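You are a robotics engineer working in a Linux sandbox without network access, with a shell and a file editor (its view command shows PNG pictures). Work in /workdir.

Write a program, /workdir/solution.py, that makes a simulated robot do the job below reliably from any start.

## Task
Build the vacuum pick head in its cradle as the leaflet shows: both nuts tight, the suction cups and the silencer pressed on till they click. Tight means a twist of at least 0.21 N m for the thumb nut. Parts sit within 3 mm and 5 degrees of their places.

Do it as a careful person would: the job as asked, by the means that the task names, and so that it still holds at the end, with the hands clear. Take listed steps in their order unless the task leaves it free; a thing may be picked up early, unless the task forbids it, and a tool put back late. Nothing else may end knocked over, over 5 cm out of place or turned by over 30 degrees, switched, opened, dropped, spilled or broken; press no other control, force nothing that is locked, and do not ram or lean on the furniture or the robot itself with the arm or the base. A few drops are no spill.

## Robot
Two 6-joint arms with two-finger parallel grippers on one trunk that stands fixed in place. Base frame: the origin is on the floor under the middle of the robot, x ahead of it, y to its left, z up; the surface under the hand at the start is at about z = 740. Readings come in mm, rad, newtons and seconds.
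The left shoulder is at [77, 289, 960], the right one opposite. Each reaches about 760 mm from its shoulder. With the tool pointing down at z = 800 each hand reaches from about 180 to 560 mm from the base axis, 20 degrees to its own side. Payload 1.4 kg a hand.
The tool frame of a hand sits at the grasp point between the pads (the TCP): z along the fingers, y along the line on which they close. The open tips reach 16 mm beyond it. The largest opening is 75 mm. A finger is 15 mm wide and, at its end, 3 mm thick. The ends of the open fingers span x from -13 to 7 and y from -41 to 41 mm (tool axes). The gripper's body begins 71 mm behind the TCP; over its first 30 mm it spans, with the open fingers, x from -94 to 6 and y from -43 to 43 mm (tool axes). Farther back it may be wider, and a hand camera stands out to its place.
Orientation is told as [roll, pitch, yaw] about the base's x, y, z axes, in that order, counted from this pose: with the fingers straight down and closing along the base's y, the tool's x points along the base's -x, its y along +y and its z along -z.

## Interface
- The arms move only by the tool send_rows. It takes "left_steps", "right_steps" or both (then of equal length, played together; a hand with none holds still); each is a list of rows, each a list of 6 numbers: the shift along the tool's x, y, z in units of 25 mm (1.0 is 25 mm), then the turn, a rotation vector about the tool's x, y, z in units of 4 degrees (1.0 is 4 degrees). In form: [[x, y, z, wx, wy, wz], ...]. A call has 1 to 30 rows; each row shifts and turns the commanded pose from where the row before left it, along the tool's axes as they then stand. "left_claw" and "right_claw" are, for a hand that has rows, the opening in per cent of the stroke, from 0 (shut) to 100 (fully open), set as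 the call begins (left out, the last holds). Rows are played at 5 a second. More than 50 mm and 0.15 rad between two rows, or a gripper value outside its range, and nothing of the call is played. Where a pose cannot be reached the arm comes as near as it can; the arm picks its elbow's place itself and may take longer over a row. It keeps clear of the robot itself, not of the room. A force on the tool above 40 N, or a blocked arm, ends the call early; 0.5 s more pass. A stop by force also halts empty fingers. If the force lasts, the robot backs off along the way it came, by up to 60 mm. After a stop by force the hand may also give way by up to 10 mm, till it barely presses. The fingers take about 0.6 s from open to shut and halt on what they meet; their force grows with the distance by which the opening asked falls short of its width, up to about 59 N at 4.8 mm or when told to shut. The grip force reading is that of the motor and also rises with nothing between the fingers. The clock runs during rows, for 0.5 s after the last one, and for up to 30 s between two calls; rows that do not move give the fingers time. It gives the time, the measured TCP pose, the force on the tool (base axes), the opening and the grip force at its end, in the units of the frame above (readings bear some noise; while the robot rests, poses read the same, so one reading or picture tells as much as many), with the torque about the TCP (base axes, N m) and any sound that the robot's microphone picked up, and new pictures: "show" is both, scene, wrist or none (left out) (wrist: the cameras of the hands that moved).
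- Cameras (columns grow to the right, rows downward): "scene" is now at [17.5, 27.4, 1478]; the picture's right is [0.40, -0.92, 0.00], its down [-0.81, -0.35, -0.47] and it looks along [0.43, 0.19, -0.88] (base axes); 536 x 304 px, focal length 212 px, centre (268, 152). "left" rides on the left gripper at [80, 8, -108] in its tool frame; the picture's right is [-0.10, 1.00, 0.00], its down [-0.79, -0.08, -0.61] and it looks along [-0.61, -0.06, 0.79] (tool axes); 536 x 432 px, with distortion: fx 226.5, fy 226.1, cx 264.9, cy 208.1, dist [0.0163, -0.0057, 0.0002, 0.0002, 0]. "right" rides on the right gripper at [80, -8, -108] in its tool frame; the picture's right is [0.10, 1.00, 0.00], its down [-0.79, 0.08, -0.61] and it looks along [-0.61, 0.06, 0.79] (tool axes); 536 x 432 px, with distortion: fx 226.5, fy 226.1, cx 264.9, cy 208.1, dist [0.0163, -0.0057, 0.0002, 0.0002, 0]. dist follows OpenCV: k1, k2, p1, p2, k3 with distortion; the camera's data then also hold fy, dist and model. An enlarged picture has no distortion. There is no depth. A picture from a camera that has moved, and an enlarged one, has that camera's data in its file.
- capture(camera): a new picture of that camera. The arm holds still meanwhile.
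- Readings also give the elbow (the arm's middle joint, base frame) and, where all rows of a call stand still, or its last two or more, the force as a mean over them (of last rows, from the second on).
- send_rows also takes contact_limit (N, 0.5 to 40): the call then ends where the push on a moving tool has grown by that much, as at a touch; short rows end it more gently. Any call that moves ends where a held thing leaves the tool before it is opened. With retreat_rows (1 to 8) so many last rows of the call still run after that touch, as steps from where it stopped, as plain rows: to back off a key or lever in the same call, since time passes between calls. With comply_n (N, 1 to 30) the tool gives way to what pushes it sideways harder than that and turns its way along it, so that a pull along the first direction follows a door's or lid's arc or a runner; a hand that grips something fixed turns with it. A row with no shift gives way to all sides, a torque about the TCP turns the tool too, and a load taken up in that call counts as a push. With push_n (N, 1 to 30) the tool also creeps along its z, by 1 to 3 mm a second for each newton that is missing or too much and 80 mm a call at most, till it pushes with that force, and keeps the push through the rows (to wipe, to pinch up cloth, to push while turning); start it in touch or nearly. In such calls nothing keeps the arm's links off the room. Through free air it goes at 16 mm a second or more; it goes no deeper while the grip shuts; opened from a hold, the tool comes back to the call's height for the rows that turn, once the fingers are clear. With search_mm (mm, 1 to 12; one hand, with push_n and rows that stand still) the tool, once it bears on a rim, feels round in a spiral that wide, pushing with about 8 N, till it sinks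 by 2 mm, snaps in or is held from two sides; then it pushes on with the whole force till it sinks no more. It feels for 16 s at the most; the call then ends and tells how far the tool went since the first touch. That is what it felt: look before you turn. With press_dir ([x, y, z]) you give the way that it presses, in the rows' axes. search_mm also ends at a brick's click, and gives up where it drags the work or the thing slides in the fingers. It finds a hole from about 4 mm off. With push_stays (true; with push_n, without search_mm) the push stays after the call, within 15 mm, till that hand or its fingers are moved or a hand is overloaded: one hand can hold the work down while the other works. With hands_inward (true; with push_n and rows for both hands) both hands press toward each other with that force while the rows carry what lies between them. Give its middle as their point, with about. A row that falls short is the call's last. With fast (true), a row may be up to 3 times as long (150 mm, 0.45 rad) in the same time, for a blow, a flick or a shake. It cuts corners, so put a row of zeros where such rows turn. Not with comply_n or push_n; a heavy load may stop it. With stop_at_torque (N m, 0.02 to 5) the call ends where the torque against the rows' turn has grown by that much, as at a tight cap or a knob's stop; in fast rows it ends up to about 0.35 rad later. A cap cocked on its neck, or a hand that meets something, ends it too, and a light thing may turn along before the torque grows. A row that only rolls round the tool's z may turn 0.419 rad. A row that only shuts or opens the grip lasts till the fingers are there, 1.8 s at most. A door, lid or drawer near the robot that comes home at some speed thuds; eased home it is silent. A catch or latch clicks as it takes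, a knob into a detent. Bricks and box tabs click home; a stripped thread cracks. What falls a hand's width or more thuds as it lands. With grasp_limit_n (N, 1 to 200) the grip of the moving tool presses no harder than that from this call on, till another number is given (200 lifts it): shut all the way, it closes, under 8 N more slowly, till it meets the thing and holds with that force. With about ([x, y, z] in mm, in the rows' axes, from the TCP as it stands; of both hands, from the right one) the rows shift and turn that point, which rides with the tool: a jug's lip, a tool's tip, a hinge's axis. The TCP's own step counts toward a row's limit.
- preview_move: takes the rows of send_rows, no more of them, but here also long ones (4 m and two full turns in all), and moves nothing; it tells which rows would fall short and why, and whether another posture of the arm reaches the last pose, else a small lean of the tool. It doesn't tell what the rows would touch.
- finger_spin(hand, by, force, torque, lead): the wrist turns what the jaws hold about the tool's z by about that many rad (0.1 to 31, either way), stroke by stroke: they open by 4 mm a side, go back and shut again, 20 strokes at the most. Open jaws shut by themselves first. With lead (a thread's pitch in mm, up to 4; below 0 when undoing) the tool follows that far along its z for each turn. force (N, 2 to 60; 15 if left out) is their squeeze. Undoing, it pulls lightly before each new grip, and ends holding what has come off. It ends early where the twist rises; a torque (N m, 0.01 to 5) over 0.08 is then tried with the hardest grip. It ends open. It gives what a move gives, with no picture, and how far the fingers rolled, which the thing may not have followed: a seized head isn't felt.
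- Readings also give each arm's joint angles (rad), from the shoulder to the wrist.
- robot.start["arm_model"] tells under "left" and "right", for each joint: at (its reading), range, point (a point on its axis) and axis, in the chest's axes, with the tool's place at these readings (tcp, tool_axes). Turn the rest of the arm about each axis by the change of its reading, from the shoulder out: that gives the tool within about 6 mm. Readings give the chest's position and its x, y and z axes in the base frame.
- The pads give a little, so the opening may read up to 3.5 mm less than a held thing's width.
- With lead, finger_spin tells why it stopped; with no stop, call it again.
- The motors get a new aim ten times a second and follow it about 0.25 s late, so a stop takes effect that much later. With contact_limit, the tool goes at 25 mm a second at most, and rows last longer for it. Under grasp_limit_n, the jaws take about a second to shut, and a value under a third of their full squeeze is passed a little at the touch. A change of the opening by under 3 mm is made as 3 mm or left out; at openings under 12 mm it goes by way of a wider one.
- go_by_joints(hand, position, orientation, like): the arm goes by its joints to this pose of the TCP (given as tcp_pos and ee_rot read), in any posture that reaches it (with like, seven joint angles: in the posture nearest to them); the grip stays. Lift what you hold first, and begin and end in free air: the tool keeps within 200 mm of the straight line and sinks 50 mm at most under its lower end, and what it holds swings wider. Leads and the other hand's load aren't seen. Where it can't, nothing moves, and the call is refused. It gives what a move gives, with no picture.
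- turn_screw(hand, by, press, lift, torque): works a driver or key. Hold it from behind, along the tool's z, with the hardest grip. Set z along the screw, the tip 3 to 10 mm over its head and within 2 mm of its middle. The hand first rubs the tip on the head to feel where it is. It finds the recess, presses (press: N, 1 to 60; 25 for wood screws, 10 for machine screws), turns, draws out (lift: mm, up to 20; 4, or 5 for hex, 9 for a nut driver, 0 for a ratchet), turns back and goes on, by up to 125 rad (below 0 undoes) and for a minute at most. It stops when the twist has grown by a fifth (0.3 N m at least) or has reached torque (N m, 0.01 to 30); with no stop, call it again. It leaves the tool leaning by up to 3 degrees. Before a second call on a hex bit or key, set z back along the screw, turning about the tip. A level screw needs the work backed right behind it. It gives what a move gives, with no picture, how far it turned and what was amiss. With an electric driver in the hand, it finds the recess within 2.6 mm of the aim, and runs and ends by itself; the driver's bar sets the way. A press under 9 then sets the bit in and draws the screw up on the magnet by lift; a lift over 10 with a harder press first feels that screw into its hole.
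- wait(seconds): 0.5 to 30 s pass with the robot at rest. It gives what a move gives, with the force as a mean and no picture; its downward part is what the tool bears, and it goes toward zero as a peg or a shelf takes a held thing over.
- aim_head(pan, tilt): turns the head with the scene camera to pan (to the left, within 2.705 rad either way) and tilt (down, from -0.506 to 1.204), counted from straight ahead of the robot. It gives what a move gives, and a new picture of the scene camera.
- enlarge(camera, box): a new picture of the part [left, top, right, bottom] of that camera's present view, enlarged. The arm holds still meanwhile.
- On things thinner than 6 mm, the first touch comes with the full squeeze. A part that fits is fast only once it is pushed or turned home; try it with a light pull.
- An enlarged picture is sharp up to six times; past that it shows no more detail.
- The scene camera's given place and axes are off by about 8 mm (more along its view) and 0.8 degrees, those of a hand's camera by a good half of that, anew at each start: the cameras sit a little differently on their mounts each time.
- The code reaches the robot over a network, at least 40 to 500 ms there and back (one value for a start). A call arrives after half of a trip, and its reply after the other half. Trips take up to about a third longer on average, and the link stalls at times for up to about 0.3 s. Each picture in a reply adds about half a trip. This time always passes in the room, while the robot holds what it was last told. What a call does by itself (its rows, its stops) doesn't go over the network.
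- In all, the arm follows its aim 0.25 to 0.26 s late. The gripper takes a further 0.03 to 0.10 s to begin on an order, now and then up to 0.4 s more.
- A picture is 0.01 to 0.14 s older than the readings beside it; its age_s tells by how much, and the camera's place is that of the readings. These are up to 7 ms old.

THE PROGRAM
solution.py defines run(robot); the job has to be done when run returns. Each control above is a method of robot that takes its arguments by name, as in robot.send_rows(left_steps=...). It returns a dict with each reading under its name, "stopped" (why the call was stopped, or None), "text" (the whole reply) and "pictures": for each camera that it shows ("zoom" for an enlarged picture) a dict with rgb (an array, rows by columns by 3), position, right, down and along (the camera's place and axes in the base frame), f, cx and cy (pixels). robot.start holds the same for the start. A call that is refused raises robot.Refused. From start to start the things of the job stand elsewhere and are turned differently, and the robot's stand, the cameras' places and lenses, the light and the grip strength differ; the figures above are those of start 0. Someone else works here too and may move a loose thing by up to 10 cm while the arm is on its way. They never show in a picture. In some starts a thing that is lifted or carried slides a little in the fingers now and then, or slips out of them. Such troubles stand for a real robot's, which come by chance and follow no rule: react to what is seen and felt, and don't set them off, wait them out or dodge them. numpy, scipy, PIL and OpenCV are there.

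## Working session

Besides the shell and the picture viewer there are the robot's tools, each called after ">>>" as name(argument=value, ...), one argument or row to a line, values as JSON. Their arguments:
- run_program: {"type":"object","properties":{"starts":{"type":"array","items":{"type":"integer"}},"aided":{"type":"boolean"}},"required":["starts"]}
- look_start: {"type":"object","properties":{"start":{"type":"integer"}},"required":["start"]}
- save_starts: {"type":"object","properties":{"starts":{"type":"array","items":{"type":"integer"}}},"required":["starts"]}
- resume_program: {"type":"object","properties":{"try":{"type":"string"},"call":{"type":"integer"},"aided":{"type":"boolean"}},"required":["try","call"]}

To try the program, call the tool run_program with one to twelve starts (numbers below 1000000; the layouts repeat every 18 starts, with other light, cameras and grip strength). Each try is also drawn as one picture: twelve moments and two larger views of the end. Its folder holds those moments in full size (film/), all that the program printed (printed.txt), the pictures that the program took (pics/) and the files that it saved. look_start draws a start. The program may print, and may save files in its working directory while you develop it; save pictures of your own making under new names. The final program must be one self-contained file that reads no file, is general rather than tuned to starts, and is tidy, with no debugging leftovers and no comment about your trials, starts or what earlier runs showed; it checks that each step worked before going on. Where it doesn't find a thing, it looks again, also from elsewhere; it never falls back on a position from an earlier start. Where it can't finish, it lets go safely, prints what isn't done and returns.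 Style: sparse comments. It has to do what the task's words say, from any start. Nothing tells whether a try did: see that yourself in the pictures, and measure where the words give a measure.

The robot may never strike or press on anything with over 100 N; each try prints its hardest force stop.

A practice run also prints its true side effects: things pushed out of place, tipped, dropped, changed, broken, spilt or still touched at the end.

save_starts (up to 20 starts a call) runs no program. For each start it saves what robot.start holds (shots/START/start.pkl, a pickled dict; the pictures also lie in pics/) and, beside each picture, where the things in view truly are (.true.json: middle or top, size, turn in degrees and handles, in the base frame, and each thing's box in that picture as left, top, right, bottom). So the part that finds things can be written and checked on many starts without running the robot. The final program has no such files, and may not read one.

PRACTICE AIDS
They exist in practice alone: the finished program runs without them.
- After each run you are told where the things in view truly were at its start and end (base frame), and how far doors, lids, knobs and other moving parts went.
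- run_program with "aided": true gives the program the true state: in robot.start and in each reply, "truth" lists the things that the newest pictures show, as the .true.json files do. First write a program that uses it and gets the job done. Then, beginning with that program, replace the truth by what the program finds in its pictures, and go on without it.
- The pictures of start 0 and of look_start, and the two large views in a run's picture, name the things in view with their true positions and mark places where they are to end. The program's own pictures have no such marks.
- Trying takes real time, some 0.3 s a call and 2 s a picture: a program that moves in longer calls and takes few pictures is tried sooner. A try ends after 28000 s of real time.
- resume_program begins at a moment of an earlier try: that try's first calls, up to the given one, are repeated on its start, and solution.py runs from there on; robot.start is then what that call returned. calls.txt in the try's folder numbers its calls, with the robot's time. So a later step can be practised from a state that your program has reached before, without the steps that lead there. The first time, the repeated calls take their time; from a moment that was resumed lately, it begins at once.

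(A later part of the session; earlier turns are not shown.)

```bash
cd /workdir && wc src/*.py && cat src/i_job.py
```

```text
    98    479   3451 src/a_geom.py
   234   1628  10807 src/b_shapes.py
   221   1376  10143 src/c_vision.py
   381   2559  19052 src/d_find.py
   270   1596  12463 src/e_arm.py
   161   1091   8458 src/f_bench.py
   154    901   7951 src/g_find.py
   299   2156  16100 src/h_hand.py
   414   2847  21680 src/i_job.py
  2232  14633 110105 total


# ---------------------------------------------------------------- the assembly

# part, places along the cradle, height when seated, height at which it first meets the work, the part that guides it
STEPS = (("bar", [0], 16, 22, "cradle"), ("manifold", [0], 38, 88, "bar"), ("filter", PORTS, 40.5, 62, "manifold"),
         ("stem", PORTS, 50.5, 62, "manifold"), ("cartridge", [0], 40.5, 62, "manifold"), ("plate", [0], 62, 88, "bar"),
         ("nut", STUDS, 70, 88, "bar"), ("silencer", [0], 79, 87.5, "cartridge"), ("cup", PORTS, 91, 99.5, "stem"))
ZERO = np.zeros(3)
TIGHT = 0.36   # N m beyond the twist that is read while the nut runs free


class Job(Handling):
    work_seen = None

    def guide(self, goal):
        kind = next(step[4] for step in STEPS if step[0] == goal.kind)
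        return min((t for t in self.work_seen if t.kind == kind), key=lambda t: norm(flat(t.p - goal.p)))

    def play_of_work(self, goal, play):
        """How the parts of the work may be off, against the tip of the one that guides the next part."""
        guide = self.guide(goal)
        freedoms = [on_plane(t, play + 0.3 * (t.kind == "cradle"), play / 150) for t in self.work_seen if t is not guide]
        if guide.kind in SMALL:
            freedoms.append(Freedom([guide], guide.world(guide.height * UP), [FIXED] * 3 + [play / 40] * 2 + [FIXED]))
        return freedoms

    def register(self, goal):
        """Sees from above just how the work lies, before a long part hides it; the map and the goal follow."""
        parts, guide = self.work_seen, self.guide(goal)
        before, blockers = guide.copy(), [t for t in self.blockers() if t not in self.built]
        view = self.from_above(np.vstack([t.corners for t in parts]), 12)
        layers = [Freedom(parts[k:], guide.p, [play, play, FIXED, FIXED, FIXED, play / 120])
                  for k, play in zip(range(len(parts)), (4, 0.8, 0.4))]
        snap(view, parts, blockers, layers[0], [6, 6, 0, 0, 0, 0.03], 0.9)
        if refine([view], parts, blockers, layers, 1.5, 5) < 0.5:
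            raise Failed("the work was not seen")
        for thing in self.built + [goal]:
            thing.move(guide.p - before.p, guide.R @ before.R.T, before.p)

    def sight(self, arm, goal, first=False, rigid=False):
        """Sees the held thing together with the work, and so where the one stands to the other."""
        thing, parts, hand = arm.held, self.work_seen + [arm.held], hand_parts(*arm.pose(), arm.gap)
        blockers = hand + self.all("stand")
        if thing.kind in LONG:
            views = [arm.close_up(hand[2].world(lattice([-140, 85], [-45, 45], [10, 50])), 5)]
            self.refit(arm, views[0])
            if thing.kind == "plate":
                views.append(arm.close_up(hand[2].world([[0, 0, 12], [80, 0, 12]]), 6))
            free = Freedom(views + [thing] + hand, hand[2].p, [4, 4, 3, 0.006, 0.01, 0.01], goal.R)
            refine(views, parts, blockers, [free, self.slip(arm, thing)], 3.0, 4)
            views.append(self.from_above(np.vstack([t.corners for t in parts]), 4))
            snap(views[-1], [thing], blockers, free, [12 if first else 4, 0, 8 if first else 4, 0, 0.03, 0], 0.8)
            play = [Freedom(views[-1:], goal.p, [0.3, 0.3, FIXED, FIXED, FIXED, 0.002])]
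        else:
            views = [arm.close_up(np.vstack([thing.corners, goal.p]), 16)]
            if not rigid:
                self.refit(arm, views[0])
            free = Freedom(views + [thing] + hand, hand[2].p, [1.5, 1.5, 1.0, 0.003, 0.003, 0.005], goal.R)
            snap(views[0], self.work_seen, blockers + [thing], free, [5, 5, 0, 0, 0, 0], 1.0)
            play = self.play_of_work(goal, 0.5 if first else 0.12)
        seen = refine(views, parts, blockers, [free, self.slip(arm, thing, 0.02 if rigid else 1.0)] + play, 3.0 if rigid else 2.0, 6)
        arm.grip = hand[2].local(thing.p), hand[2].R.T @ thing.R
        if seen > 0.5:
            arm.learn(hand[2], free.doubt)
        arm.carry()
        return seen

    def check(self, arm, thing, goal, heights=(0,)):
        """Sees at which height above its seat a part sits on the work; None if it is not there."""
        view = self.locate(arm) if thing.kind in LONG else arm.close_up(np.vstack([thing.corners, goal.p]), 18)
        hand = hand_parts(*arm.pose(), arm.gap)
        free = [Freedom([view] + hand, hand[2].p, [1.5, 1.5, 1.0, 0.003, 0.003, 0.005])] + self.play_of_work(goal, 0.12)
        snap(view, self.work_seen, hand + [thing], free[0], [5, 5, 0, 0, 0, 0], 1.0)
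        refine([view], self.work_seen, hand + [thing], free, 2.0, 4)
        tilt, blockers = 0.015 if thing.kind == "stem" else 0.005, self.work_seen + hand
        twins = [Thing(thing.kind, goal.p + z * UP, goal.R) for z in heights]
        seats = [Freedom([twin], twin.p, [0.3, 0.3, 3, tilt, tilt, 0.003]) for twin in twins]
        k = np.argmax([refine([view], [twin], blockers, [seat], 1.5, 4) + fit_of(view, twin, blockers)
                       - 0.03 * abs(goal.local(twin.p)[2]) * (twin.kind != "nut") for twin, seat in zip(twins, seats)])
        if refine([view], self.work_seen + [twins[k]], hand, free + [seats[k]], 1.0, 3) > 0.5:
            arm.learn(hand[2], free[0].doubt)
        off = goal.local(twins[k].p)
        thing.p, thing.R, thing.match = goal.p + max(off[2], 0) * UP, goal.R, twins[k].match
        return off[2] if thing.match > 0.5 and norm(flat(off)) < 3 else None

    def bring(self, arm, goal, height):
        self.work_seen = [t.copy() for t in self.built if t.kind != "filter"]
        if goal.kind in LONG:
            self.register(goal)
        p, R = self.hand_for(arm, goal, self.delivery(arm, goal))
        self.travel(arm, arm.solve(p + height * UP, R), speed=0.7)
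        self.locate(arm)
        if self.sight(arm, goal, True) < 0.45:
            raise Failed("the work was not seen")

    def ends(self, thing, goal):
        """How far the ends of a thing are from their places, in the goal's axes."""
        ends = np.array([[-118, 0, 0], [118, 0, 0]]) * (thing.kind in LONG)
        return goal.local(thing.world(ends)) - ends * np.sign(thing.R[:, 0] @ goal.R[:, 0])

    def miss(self, thing, goal):
        return norm(flat(self.ends(thing, goal))).max()

    def hover(self, arm, goal, shift, lean=ZERO, tolerance=1.0):
        """Holds the thing off its goal by a shift and a lean (degrees) in the goal's axes."""
        target = goal.copy()
        target.move(goal.R @ shift, turn(goal.R @ lean * DEG), goal.p)
        for _ in range(3):
            arm.reach(*self.hand_for(arm, target), tolerance, 100 if goal.kind in LONG else 25, 4, 3, slack=4)
            self.sight(arm, goal)
            if self.miss(arm.held, target) < 1.5 * tolerance:
                break

    def work(self, arm, goal, steps):
        """Leads the held thing through steps in touch: a shift, a turn (degrees) and a force each, in the goal's axes."""
        p, R = self.hand_for(arm, goal)
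        shift, spin, force = np.array(steps, float).transpose(1, 0, 2) @ goal.R.T
        Q = turn(spin * DEG)
        q = arm.solve(goal.p + shift + Q @ (p - goal.p), Q @ R)
        arm.play(arm.leading(q) + arm.strain(q, force))
        return goal.local(arm.held.p)[2]

    def back_off(self, arm, height):
        arm.relax()
        p, R = arm.pose()
        arm.play(arm.line(p + height * UP, R, 4))

    def lay_bar(self, arm, goal):
        """Dips one corner of the bar into its pocket, slides it against the walls and lays the bar flat."""
        for x, y in ((1, 1), (-1, -1), (1, -1), (-1, 1)):
            lean = np.array([-6 * y, 0.6 * x, 0])
            self.hover(arm, goal, np.array([-3 * x, -4.5 * y, 12]), lean, 1.4)
            self.work(arm, goal, [([-3 * x, -4.5 * y, z], lean, -push * UP) for z, push in ((8, 0), (5, 0), (3, 0), (3, 1))]
                      + [([x, -4.5 * y, 3], lean, [x * f, 0, -1.5]) for f in (0.5, 1.5, 2.5)]
                      + [([x, -0.5 * y, 3], lean, [x * (3 - f), y * f, -1.5]) for f in (0.5, 1.3, 2)]
                      + [([0, y, 1], 0.4 * lean, [x / 2, 1.5 * y, -3]), (ZERO, ZERO, [0, y / 2, -4]), (ZERO, ZERO, -4 * UP)])
            self.sight(arm, goal)
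            if goal.local(arm.held.p)[2] < 1.5 and self.miss(arm.held, goal) < 2.5:
                return
            self.back_off(arm, 10)
        raise Failed("the bar would not go into its pockets")

    def twist_in(self, bias, depth, long):
        """Steps that press a part on the rim and twist it to and fro."""
        twists = [2.2, 0, -2.2, 0, 3, 0, -3, 0, 1, 0] if long else [5, 0, -5, 0, 3, 0]
        return [(bias + [1.5 * np.sin(k * 0.7) * long, 0, depth - 4], a * UP, -min(0.5 + 0.5 * k, 2.5) * UP)
                for k, a in enumerate(twists)]

    def straight_in(self, arm, goal, bias, depth):
        self.hover(arm, goal, bias + (depth + (6 if goal.kind in LONG else 4)) * UP)
        return [(bias + (depth + z) * UP, ZERO, ZERO) for z in (1.5, -1, -3.5)]

    def rolled_in(self, arm, goal, bias, depth):
        """Rolled about its long axis, the plate takes the loose stems by their barbs and leads them into its holes."""
        p, R = self.hand_for(arm, goal)
        Q = about(goal.R[:, 0], np.array([20, -20]) * DEG)
        p, R = goal.p + depth * UP + Q @ (p - goal.p), Q @ R
        room = np.minimum(60 * arm.kin.margin(arm.solve(p, R)), self.clearance(BODY_SKIN, p, R, [arm.held]))
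        side = 1 if room[0] > room[1] else -1
        self.hover(arm, goal, bias + (depth + 19) * UP, 20 * side * EX, 1.3)
        way = (0, 14, 20), (0, 11, 20), (0.5, 8.5, 20), (1.5, 6.5, 20), (2, 4.5, 20), (2, 2.5, 20), (2, 0.5, 20), \
              (2, -1, 18), (1.7, -2, 15), (1.3, -2, 12), (1, -2, 9), (0.6, -2, 6), (0.3, -2, 3), (0, -3, 0)
        return [(bias + [0, -side * y, depth + z], side * roll * EX, ZERO) for y, z, roll in way]

    def enter(self, arm, goal, depth):
        """Sets the held thing on the rim and twists it in; lifts it and lines it up anew where it stays out."""
        long, bias, sunk = goal.kind in LONG, ZERO, depth - min(3, depth / 2)
        for n in range(8):
            steps = (self.rolled_in if goal.kind == "plate" and n % 2 else self.straight_in)(arm, goal, bias, depth)
            left = self.work(arm, goal, steps + self.twist_in(bias, depth, long))
            if self.clicked(arm) or left < sunk - 2 and goal.kind in ("stem", "cartridge", "nut"):
                return
            unloaded = arm.samples, arm.weights
            self.sight(arm, goal, rigid=goal.kind == "filter")
            off, height = goal.local(arm.held.p), self.ends(arm.held, goal)[:, 2].max()
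            if height < sunk and norm(flat(off)) < 3 or goal.kind == "filter" and height < depth - 1.2 and norm(flat(off)) < 1.3:
                return
            arm.samples, arm.weights = unloaded
            # on the rim its height is known, and with it the error along the line of sight
            line = (arm.anchored(arm.lens, *arm.pose()).p - arm.held.p) @ goal.R
            error = line / line[2] * np.clip(off[2] - depth, -2, 2) * (not long)
            bias = flat(np.clip(0.7 * error + 0.5 * (bias - off), -2, 2))
            self.back_off(arm, 7 if long else 5)
        raise Failed(f"the {goal.kind} would not go in")

    def gauge(self, arm, goal):
        """Sees how high the held thing stands over its seat; a small part is taken to be in its hole if it looks so."""
        twin = Thing(goal.kind, goal.p + max(goal.local(arm.held.p)[2], 5) * UP, goal.R)
        height = self.check(arm, twin, goal, 8) if goal.kind in SMALL else None
        if height is None:
            self.sight(arm, goal)
        else:
            arm.held.p = flat(arm.held.p) + (goal.p[2] + height) * UP
            arm.hold(arm.held)
        return goal.local(arm.held.p)[2]

    def feed(self, arm, goal):
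        """Feeds the held thing down to its seat, and rocks it where it jams."""
        stalls, enough = 0, 2.2 if goal.kind in LONG else 3.0
        for _ in range(14):
            before = left = goal.local(arm.held.p)[2]
            if before > 1:
                rock = [(before * UP, way * (1 + stalls), ZERO) for way in (EY, EX, -EY, -EX, EY / 2)] * (stalls > 0)
                heights = np.linspace(before, max(-2, before - 16), 5)
                push = [(heights[-1] * UP, ZERO, -(3 + stalls) * UP)] * int(heights[-1] < 0)
                left = self.work(arm, goal, rock + [(z * UP, ZERO, ZERO) for z in heights] + push)
            if (left < enough or before - left < 10) and self.gauge(arm, goal) < enough:
                return
            stalls = min(stalls + 1, 3) if before - left < 10 else 0
        raise Failed(f"the {goal.kind} jammed")

    def clicked(self, arm):
        return "snap" in arm.heard or "click" in arm.heard

    def press(self, arm, goal, depth):
        for _ in range(3):
            self.enter(arm, goal, depth)
            for forces in ((4, 6, 8), (12, 15, 18), (20, 22), (25, 28)):
                z = goal.local(arm.held.p)[2]
                if not -4 < z < depth - 4 and forces[0] > 10:
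                    break
                self.work(arm, goal, [(z * UP, ZERO, -f * UP) for f in forces])
                if self.clicked(arm):
                    return
            self.back_off(arm, depth + 4)
        raise Failed(f"the {goal.kind} did not click")

    def sweep(self, arm, nut, goal):
        """Poses of the hand, clockwise, for the longest stroke that it can make on a nut."""
        best = [], []
        for pitch in (0, 10, 20, -10, 30):
            cost, p, R = self.stances(arm, goal, Grip("nut", pitch), False, nut)
            p = p + 1.5 * R[:, :, 0] - UP
            good = np.isfinite(cost) & (arm.kin.margin(arm.solve(p, R)) > 0.11)
            for first in range(36):
                run = (first - np.arange(22)) % 36
                run = run[np.cumprod(good[run]) > 0]
                if len(run) > len(best[0]):
                    best = p[run], R[run]
            if len(best[0]) > 11:
                break
        if len(best[0]) < 4:
            raise Failed("there is no room to turn the nut")
        i = np.unique(np.r_[0, 1:len(best[0]) - 1:2, len(best[0]) - 2, len(best[0]) - 1])
        return best[0][i], best[1][i]

    def tighten(self, arm, nut, goal):
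        """Runs the nut down in strokes with a light grip till it seats, then turns it to its torque."""
        p, R = self.sweep(arm, nut, goal)
        for k in (-1, len(p) // 2, 0):
            self.travel(arm, arm.solve(p[k] + 30 * UP, R[k]), 46)
            self.locate(arm)
            self.check(arm, nut, goal, 9)
        running = [0.1]
        for stroke in range(int(130 / (0.33 * len(p))) + 5):
            arm.reach(p[0], R[0], 2.0, tries=2)
            height = self.check(arm, nut, goal, 3 if stroke else 9)
            if height is None:
                raise Failed("the nut is not on its stud")
            arm.fingers(0, 15)
            arm.play(arm.leading(arm.solve(p[1:], R[1:])), fast=True, stop_at_torque=0.17)
            at, turned_ = arm.pose()
            k = (R * turned_).sum((1, 2)).argmax()
            seated = arm.stopped or arm.twist > np.median(running) + 0.12 or norm(flat(at - p[k])) > 6
            running += [max(arm.twist, 0.06)] * (not arm.stopped)
            print('   stroke', stroke, short(height), arm.twist, arm.gap, k, short(at - p[k]), short(arm.force), now(), extra_text()[:90])
            arm.fingers(46)
            arch = 5 * np.sin(np.linspace(0, 3, k + 1))[:, None] * UP
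            arm.glide(arm.leading(arm.solve(p[k::-1] + arch, R[k::-1])), fast=True)
            if seated and height < 3.5 and self.torque(arm, p, R, np.median(running) + TIGHT):
                return
        raise Failed("the nut did not get tight")

    def torque(self, arm, p, R, twist):
        arm.reach(p[0], R[0], 1.5, tries=3)
        arm.fingers(0)
        start, way = arm.q, np.diff(arm.solve(p[:2], R[:2]), axis=0)[0] / (10 * DEG)
        angle = 0.0
        while angle < 0.5:
            angle += np.clip((twist + 0.1 - arm.twist) / 6, 0.02, 0.06)
            arm.play([start + angle * way] * 2)
            print('   torque', round(angle, 3), round((arm.q - start) @ way / (way @ way), 3), arm.twist, arm.gap, short(arm.force), extra_text()[:90])
            if arm.twist > twist:
                break
        tight = arm.twist > twist
        arm.relax()
        arm.fingers(46)
        return tight

    def drop_filter(self, arm, goal, depth):
        """The fingers cannot follow a filter into its hole: it is let go as deep as they allow."""
        rim = Thing("filter", goal.p + (depth - 3) * UP, goal.R)
        self.bring(arm, rim, 18)
        room = min(arm.held.local(f.corners)[:, 2].min() for f in hand_parts(*arm.pose(), arm.gap))
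        if room < 2:
            raise Failed("the filter is held too deep")
        rim.p = goal.p + (depth - room) * UP
        self.enter(arm, rim, room)

    def seated(self, arm, thing, goal):
        thing.p, thing.R = goal.p, goal.R
        if thing.kind == "filter":
            rim = goal.p + 21.5 * UP
            view = arm.close_up(rim, 22)
            spread = norm(view.at_height(view.pixels()[coloured(view, "filter")], rim[2]) - rim)
            print('   filter px', (spread < 9).sum() / view.scale(rim) ** 2, (spread > 9).sum() / view.scale(rim) ** 2)
            return ((spread > 10) & (spread < 26)).sum() < 15 * view.scale(rim) ** 2
        rise = 8 * (thing.kind in ("stem", "cartridge"))
        thing.p = goal.p + 0.6 * rise * UP
        height = self.check(arm, thing, goal, rise)
        return height is not None and -5 < height < 3.5

    def mount(self, goal, depth):
        """Fetches one part and puts it in its place."""
        kind = goal.kind
        self.left.heard = self.right.heard = ""
        arm = self.fetch(Thing(kind, goal.p + (depth - 3) * (kind == "filter") * UP, goal.R))
        if kind == "filter":
            self.drop_filter(arm, goal, depth)
        else:
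            self.bring(arm, goal, depth + {"plate": 28, "stem": 14, "cartridge": 14}.get(kind, 22))
        if kind == "bar":
            self.lay_bar(arm, goal)
        elif kind in ("cup", "silencer"):
            self.press(arm, goal, depth)
        elif kind == "nut":
            self.enter(arm, goal, depth)
        elif kind != "filter":
            if kind == "plate":
                self.hover(arm, goal, (depth + 17) * UP, tolerance=1.3)
            self.enter(arm, goal, depth)
            self.feed(arm, goal)
        self.release(arm, 20 if kind == "nut" else 30)
        return arm

    def finish(self, arm, thing, goal):
        if thing.kind == "nut":
            thing.p, thing.R = goal.p + 8 * UP, goal.R
            self.tighten(arm, thing, goal)
            self.release(arm)
        elif not self.seated(arm, thing, goal):
            raise Failed(f"the {thing.kind} does not sit in its place")
        thing.p, thing.R = goal.p, goal.R
        self.built.append(thing)
        self.last = None

    def stayed(self, arm, thing, goal):
        """Whether a part that left the fingers over its goal is there, and needs no new grip."""
        if self.work_seen is None or norm(flat(arm.pose()[0] - goal.p)) > 45 or thing.kind == "filter":
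            return False
        self.locate(arm)
        rise = 9 if thing.kind == "nut" else 2
        thing.p, thing.R = goal.p + (rise - 1) * UP, goal.R
        height = self.check(arm, thing, goal, rise)
        return height is not None and height < 2 * rise - 1 and (thing.kind not in ("cup", "silencer") or self.clicked(arm))

    def recover(self, goal):
        """Frees the hands after a mishap and finds the part anew; returns the arm that sees it at its goal, if one does."""
        lost = self.last
        for arm in self.arms:
            if arm.held is not None and arm.gap > 3 and not self.clicked(arm):
                self.back_off(arm, 60 if arm.held.kind in LONG else 35)
                self.put_back(arm)
                lost = None
            elif arm.pose()[0][2] < 900:
                self.release(arm, np.clip(885 - arm.pose()[0][2], 8, 45), lost and Grip(lost.kind, 0).gap)
                if lost in self.things and self.stayed(arm, lost, goal):
                    return arm
            arm.held, arm.load = None, 0.0
        if lost in self.things:
            self.things.remove(lost)
            self.search(lost.kind, lost.p)
        else:
            self.review()

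    def let_go(self):
        for arm in self.arms:
            try:
                if arm.held is not None or arm.pose()[0][2] < 870:
                    self.release(arm)
                self.park(arm)
            except Failed as trouble:
                print(trouble)

    def attempt(self, kind, place, depth):
        cradle, self.work_seen = self.built[0], None

        def goal():
            return Thing(kind, cradle.world(place), cradle.R)

        for n in range(8):
            try:
                arm = (n and self.recover(goal())) or self.mount(goal(), depth)
                return self.finish(arm, self.last, goal())
            except Failed as trouble:
                print(trouble)
        self.recover(goal())
        raise Failed(f"the {kind} could not be fitted")

    def build(self):
        todo = [(kind, [x, 0, z], rim - z) for kind, places, z, rim, _ in STEPS for x in places]
        try:
            self.survey()
            while todo:
                self.attempt(*todo[0])
                todo.pop(0)
        except Failed as trouble:
            print(f"Stopped, as {trouble}. Not done: {', '.join(step[0] for step in todo)}.")
        self.let_go()


def run(robot):
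    Job(robot).build()
```

```bash
cd /workdir && cat src/h_hand.py
```

```text
# ---------------------------------------------------------------- handling parts

# the pinch's height on the part and depth along the fingers, the part's width there, the squeeze (N)
GRIPS = {"bar": (18, 8, 30, 200), "manifold": (14, 8, 44, 200), "plate": (4.5, 12.5, 44, 200),
         "filter": (7.7, 13.9, 14, 15), "stem": (30, 8, 10, 200), "cartridge": (32, 10, 12, 40),
         "nut": (11, 11, 30, 200), "silencer": (16, 8, 16, 45), "cup": (17, 8, 20, 32)}
# for grips across a part: the pinch's height, and the lean (degrees) from which the part rights itself
CROSSWISE = {"filter": (5, 22), "stem": (31, 3), "cartridge": (31, 4), "nut": (9.5, 20), "silencer": (15, 14), "cup": (15, 14)}
# for grips from behind a lying part: the pinch's height and the width there
ROOTS = {"stem": (19, 10), "cartridge": (11, 18)}
WEIGHTS = {"bar": 3.0, "manifold": 3.5, "plate": 1.5}
ANY_PITCH = [None, 0] + [s * a for a in (10, 20, 30, 40, 44, 48, 52, 56, 62, 75, 90, 102, 112, 120, 126, 131, 136) for s in (1, -1)]


class Grip:
    """A way to hold a part: by its sides, the fingers pitched (degrees) against its axis, or without a pitch by its ends."""

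    def __init__(self, kind, pitch):
        height, self.depth, self.width, self.force = GRIPS[kind]
        self.pitch, lean = pitch, 0
        if pitch is None:
            self.width, self.depth, self.force = SHAPES[kind].hi[2], 11.5, 15
            height = self.width / 2
            self.taking = self.leaving = about(EX, np.pi / 2) @ about(EY, np.pi / 2) @ DOWNWARD
        else:
            if abs(pitch) > 35:
                height, lean = CROSSWISE[kind]
                if abs(pitch) > 115:
                    height, self.width = ROOTS.get(kind, (height, self.width))
                bite = min(5.5, 0.43 * self.width)
                self.depth = 16 - (bite - 5.6 * abs(np.cos(pitch * DEG))) / abs(np.sin(pitch * DEG))
            self.taking, self.leaving = (about(EY, -a * DEG) @ DOWNWARD for a in (pitch, pitch - np.sign(pitch) * lean))
        self.point = height * UP
        self.gap = self.width + 10 if abs(pitch or 0) > 70 else max(self.width, 2 * SHAPES[kind].hi[1] * (kind != "bar")) + 14

    def follow(self, Q):
        """Takes in how the part is truly turned in the hand."""
        self.taking, self.leaving = Q.T, Q.T @ self.taking.T @ self.leaving


class Handling(Stock):
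    caution = 0.5

    def stances(self, arm, thing, grip, leaving=False, ignore=None, barely=False):
        """Costs and poses of the hand for all the sides from which it could take the thing, or leave it here."""
        step = 180 if thing.kind in LONG else 10 if thing.upright else 5
        azimuths = heading(thing.R[2]) * (thing.kind in SMALL) + np.arange(0, 360, step) * DEG
        R = thing.R @ about(UP, azimuths) @ (grip.leaving if leaving else grip.taking)
        p = thing.world(grip.point) - grip.depth * R[:, :, 2] + 2 * leaving * UP
        cost = np.full(len(p), np.inf)
        i = np.flatnonzero((R[:, 2, 2] < -0.45) & (np.abs(R[:, 2, 1]) < 0.4) & (norm(flat(p - arm.kin.base)) < 720))
        if len(i):
            q = arm.solve(p[i], R[i])
            above = q + arm.kin.joints(p[i] + self.lift(thing) * UP, R[i]) - arm.kin.joints(p[i], R[i])
            margin = arm.kin.margin(np.array([q, above]), 0.2 + 0.4 * max(self.caution, 0) * (not barely)).min(0)
            effort = (12 * np.maximum(0.25 - margin, 0) + 0.25 * q[:, 5] ** 2 + 0.5 * (q[:, 4] - np.pi / 2) ** 2
                      + 4 * np.abs(R[i, 2, 1]) + 8 * (1 + R[i, 2, 2]))
            cost[i] = np.where(margin < 0.04 * (not barely), np.inf, effort)
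        i = np.flatnonzero(np.isfinite(cost))
        if len(i):
            points = hand_skin(grip.width + 9 if leaving else grip.gap)
            need = np.clip(0.06 * norm((points - grip.depth * UP)[:, ::2]), 1.2, 8)
            P = points @ R[i].transpose(0, 2, 1) + p[i, None]
            P[:, points[:, 2] > 6, 2] += 3.5 * (not thing.upright)   # beside a lying part the fingertips may rest on the mat
            d = self.distance(P.reshape(-1, 3), [thing, ignore, arm.held], 20)
            room = (d.reshape(len(i), -1) / need).min(1)
            cost[i] += np.where(room < (-1 if barely else self.caution), np.inf, 0.8 * np.maximum(2.5 - room, 0) ** 2)
        i = np.flatnonzero(np.isfinite(cost))
        if len(i) and thing.kind in SMALL:
            eyes = np.repeat(p[i] + 45 * UP + R[i] @ arm.mount[0], 6, 0)
            P = np.tile(thing.middle + np.kron([[1], [-1]], [20 * EX, 12 * EY, 0.4 * thing.height * thing.axis]), (len(i), 1))
            screens = [t for t in self.things if t.kind == "stand" or not leaving and t is not thing and norm(t.p - thing.p) < 200]
            cost[i] += 12 * np.any([t.shape.hides(t.local(P), t.local(eyes)) for t in screens], 0).reshape(-1, 6).mean(1)
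        return cost, p, R

    def stance(self, *arguments):
        cost, p, R = self.stances(*arguments)
        k = cost.argmin()
        return cost[k], p[k], R[k]

    def transfer(self, thing, goals, pitches):
        """The cheapest (cost, arm, grip, goal) to bring a thing to one of the goals."""
        best = np.inf, None, None, None
        takes = [(self.stance(arm, thing, grip)[0] + 3 * (grip.pitch is None), arm, grip)
                 for arm in self.arms for grip in (Grip(thing.kind, pitch) for pitch in pitches)]
        for cost, arm, grip in sorted(takes, key=lambda take: take[0]):
            for goal in goals:
                if cost + 0.5 < best[0]:
                    total = cost + self.stance(arm, goal, grip, True, thing)[0]
                    if total < best[0]:
                        best = total, arm, grip, goal
        return best

    def lift(self, thing):
        return 55 if thing.kind in LONG else 35

    def look(self, arm, thing):
        """Fits a thing on the bench to a close picture, and tells whether it is there."""
        if thing.kind in LONG:
            view = arm.picture()
            for tilt, reach in ((0.004, 6), (0.04, 15)):
                free = Freedom([thing], thing.middle, [4, 4, reach / 3, tilt, tilt, 0.03], thing.R)
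                snap(view, [thing], self.blockers(), free, [reach, reach, 0, 0, 0, reach / 200], 1.5)
                if refine([view], [thing], self.blockers(), [free], 4, 6) > 0.66:
                    return True
            return False
        searches = [(0, 3)] + [([r, r, 0, 0, 0, 0.15 * (not thing.upright)], 1.5) for r in (4, 11)]
        best = best_fit(arm.close_up(thing.corners, 12), thing, self.blockers(),
                        lambda t: loose(t, rise=1.0 if t.kind == "stem" else 2.0), searches)
        if best.match > 0.6:
            thing.p, thing.R, thing.match = best.p, best.R, best.match
        return best.match > 0.6

    def slip(self, arm, thing, share=1.0):
        p, R = arm.pose()
        roll = 0.03 if thing.kind == "cup" else 0.01
        return Freedom([thing], p + 10 * R[:, 2], share * np.array([1.5, 0.5, 1.5, roll, 0.08, 0.01]), R)

    def inspect(self, arm):
        """Fits the held thing to a close picture."""
        thing = arm.held
        view = arm.picture() if thing.kind in LONG else arm.close_up(thing.corners, 8)
        self.refit(arm, view)
        arm.hold(thing)
        arm.way.follow(arm.grip[1])

    def refit(self, arm, view):
        """Follows a thing that has slid or turned in the fingers."""
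        thing, blockers = arm.held, hand_parts(*arm.pose(), arm.gap) + self.built
        if thing.kind in LONG:
            searches = [(0, 2.5), ([7, 0, 7, 0, 0.15, 0], 1.5)]
        else:
            searches = [(0, 1.2), (0, 2.5), ([5, 0, 0, 0, 0, 0], 1.2), ([7, 0, 7, 0.12, 0.45, 0], 1.5)]
        best = best_fit(view, thing, blockers, lambda t: self.slip(arm, t), searches[:1])
        if best.match < (0.72 if thing.kind in LONG else 0.96):
            other = best_fit(view, thing, blockers, lambda t: self.slip(arm, t), searches)
            if other.match > max(best.match + (0.15 if thing.kind in LONG else 0.02), 0.66):
                best = other
        thing.p, thing.R, thing.match = best.p, best.R, best.match

    def aim(self, arm, thing, grip, p, R):
        """Corrects the hand's pose for a grip by a look at the thing."""
        before = thing.copy()
        if not self.look(arm, thing):
            raise Failed(f"the {thing.kind} is not where it was")
        Q = thing.R @ before.R.T if thing.kind in LONG else swing(before.axis, thing.axis)
        if abs(before.axis[2]) < 0.2:
            Q = about(UP, heading(thing.axis) - heading(before.axis))
        return thing.world(grip.point) + Q @ (p - before.world(grip.point)), Q @ R

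    def pick(self, arm, thing, grip):
        self.use(arm)
        self.last, lift = thing, self.lift(thing)
        _, p, R = self.stance(arm, thing, grip)
        self.travel(arm, arm.solve(p + (lift + 10) * UP, R), grip.gap)
        self.locate(arm)
        p, R = self.aim(arm, thing, grip, p, R)
        arm.reach(p + (min(thing.corners[:, 2].max() - p[2], 12) + 21) * UP, R, 2.0, slack=3)
        if thing.kind == "filter" and thing.upright:
            arm.reach(p + 4 * UP, R, tries=0)
            p, R = self.aim(arm, thing, grip, p, R)
        self.origin = thing.copy(), p, R
        arm.reach(p, R, 0.9 if thing.kind == "filter" else 1.2, 100 if thing.kind in LONG else 25, tries=4)
        arm.fingers(0, grip.force)
        if not grip.width - 4.5 < arm.gap < grip.width + 3:
            raise Failed(f"the {thing.kind} was missed")
        p, R = arm.pose()
        arm.hold(thing)
        offset, Q = arm.grip
        side = Q[:, 1] if thing.kind in LONG else Q[:, 2] if grip.pitch is None else unit(EY - Q[:, 2] * Q[1, 2])
        centred = swing(side * np.sign(side[1]), EY) @ Q
        arm.grip = (offset + Q @ grip.point) * [1, 0, 1] - centred @ grip.point, centred
        arm.load, arm.way = WEIGHTS.get(thing.kind, 0.0), grip
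        arm.glide(arm.line(p + lift * UP, R, 10))
        self.inspect(arm)

    def hand_for(self, arm, goal, R=None):
        """The hand's pose near orientation R that gives the held thing this pose."""
        offset, Q = arm.grip
        R = arm.pose()[1] if R is None else R
        if goal.kind in LONG:
            R = max((goal.R @ about(UP, a) @ Q.T for a in (0, np.pi)), key=lambda S: (S * R).sum())
        else:
            R = swing(R @ Q[:, 2], goal.axis) @ R
        return goal.p - R @ offset, R

    def delivery(self, arm, goal):
        """How the hand is best turned to leave the held thing at the goal."""
        cost, _, R = self.stance(arm, goal, arm.way, True, None, True)
        if cost == np.inf:
            raise Failed(f"the {goal.kind} sits askew in the fingers")
        return R

    def release(self, arm, rise=30, gap=None):
        arm.held, arm.load = None, 0.0
        arm.relax()
        arm.fingers(max(gap or 0, arm.gap + 11))
        p, R = arm.pose()
        arm.glide(arm.line(p + rise * UP, R, 10))

    def free_spots(self, arms):
        """Places on the mat with room around them, the handiest for these arms first."""
        P = lattice(np.arange(230, 520, 12.0), np.arange(-300, 600, 12.0), [MAT + 5])
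        room = np.min([t.shape.distance(t.local(P)) for t in self.things if t.kind != "mat"], 0)
        far = np.max([norm(flat(P - arm.kin.base)) for arm in arms], 0)
        merit = np.minimum(room, 90) - 0.25 * np.maximum(far - 430, 0)
        usable, spots = (room > 26) & (far < 580) & (ground(P, self.things, -28) > TABLE), []
        for k in np.argsort(-merit):
            if usable[k] and all(norm(P[k] - spot) > 50 for spot in spots):
                spots.append(P[k] - 5 * UP)
        return spots[:14]

    def lying(self, kind, spots, count):
        return [posed(kind, spot + SHAPES[kind].hi[1] * UP, about(UP, a) @ EX)
                for spot in spots for a in np.arange(count) * 2 * np.pi / count]

    def put_down(self, arm, place):
        thing, grip = arm.held, arm.way
        R = self.delivery(arm, place)
        pose = place.copy()
        pose.move(0, swing(place.axis, R @ grip.taking[2]), place.middle)
        pose.p[2] += place.corners[:, 2].min() - pose.corners[:, 2].min()
        p, R = self.hand_for(arm, pose, R)
        self.travel(arm, arm.solve(p + self.lift(thing) * UP, R), speed=0.7)
        self.locate(arm)
        self.inspect(arm)
        p, R = self.hand_for(arm, pose, R)
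        arm.reach(p + 5 * UP, R, 2.5, tries=2)
        arm.play(arm.line(p - 1.5 * UP, R, 3))
        self.release(arm, 35)
        thing.p, thing.R = place.p, place.R
        if not self.look(arm, thing):
            raise Failed(f"the {thing.kind} did not stay as it was put down")

    def put_back(self, arm):
        """Puts the held thing where it came from or on a free spot, lying if it cannot be stood up."""
        kind, (origin, p, R) = arm.held.kind, self.origin
        spots = self.free_spots([arm])[:8] if kind in SMALL else []
        places = [origin] + [Thing(kind, spot) for spot in spots] + self.lying(kind, spots[:3], 4)
        costs = [self.stance(arm, t, arm.way, True)[0] + 20 * (not t.upright) for t in places]
        if min(costs) < np.inf:
            return self.put_down(arm, places[np.argmin(costs)])
        self.travel(arm, arm.solve(p + self.lift(origin) * UP, R), speed=0.7)
        arm.play(arm.line(p + UP, R, 5))
        self.release(arm)

    def direct(self, thing, goal):
        """The best way to take an upright thing straight to its goal, with the fingers as steep as the goal allows."""
        steep = 10 if thing.kind in ("filter", "nut") else 20
        if thing.kind in LONG or all(self.stance(arm, goal, Grip(goal.kind, pitch), True)[0] > 6
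                                     for arm in self.arms for pitch in (0, steep)):
            steep = 30
        return self.transfer(thing, [goal], range(-steep, steep + 1, 10))

    def next_move(self, thing, goal):
        """A move that brings a part nearer to standing where a hand can take it to its goal."""
        kind, shared = thing.kind, self.free_spots(self.arms)
        spots = shared + [spot for arm in self.arms for spot in self.free_spots([arm])[:6]]
        standing = [Thing(kind, spot) for spot in spots]
        handy = list(islice((t for t in standing if self.direct(t, goal)[0] < np.inf), 8))
        if thing.upright:
            return self.transfer(thing, handy, ANY_PITCH)
        if kind == "filter":
            either = min(thing, posed(kind, thing.middle, -thing.axis), key=lambda t: self.transfer(t, handy, ANY_PITCH)[0])
            thing.p, thing.R = either.p, either.R
        raisable = (t for t in self.lying(kind, spots[::-1], 12) if self.transfer(t, standing, (-44, -48, -52, 56, 62))[0] < 12)
        central = self.lying(kind, [spot for spot in shared[:3] if norm(spot - thing.middle) > 120], 6)
        for places in (handy, standing, islice(raisable, 16), central):
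            plan = self.transfer(thing, list(places), ANY_PITCH)
            if plan[1]:
                break
        return plan

    def fetch(self, goal):
        """Ends with a part for this goal upright in a hand, and returns that arm."""
        self.caution = 0.5
        for _ in range(7):
            if not self.spare(goal.kind):
                self.search(goal.kind)
            parts = sorted(self.spare(goal.kind), key=lambda t: (not t.upright, norm(t.p - goal.p)))
            for thing in parts:
                _, arm, grip, _ = self.direct(thing, goal) if thing.upright else (None,) * 4
                if arm:
                    self.pick(arm, thing, grip)
                    return arm
            for thing in parts if goal.kind in SMALL else []:
                _, arm, grip, place = self.next_move(thing, goal)
                if arm:
                    self.pick(arm, thing, grip)
                    self.put_down(arm, place)
                    break
            else:
                if self.caution < 0:
                    break
                self.caution = 0.1 if self.caution > 0.1 else -0.8
        self.last = parts[0]
        raise Failed(f"the {goal.kind} cannot be taken from where it is")
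```

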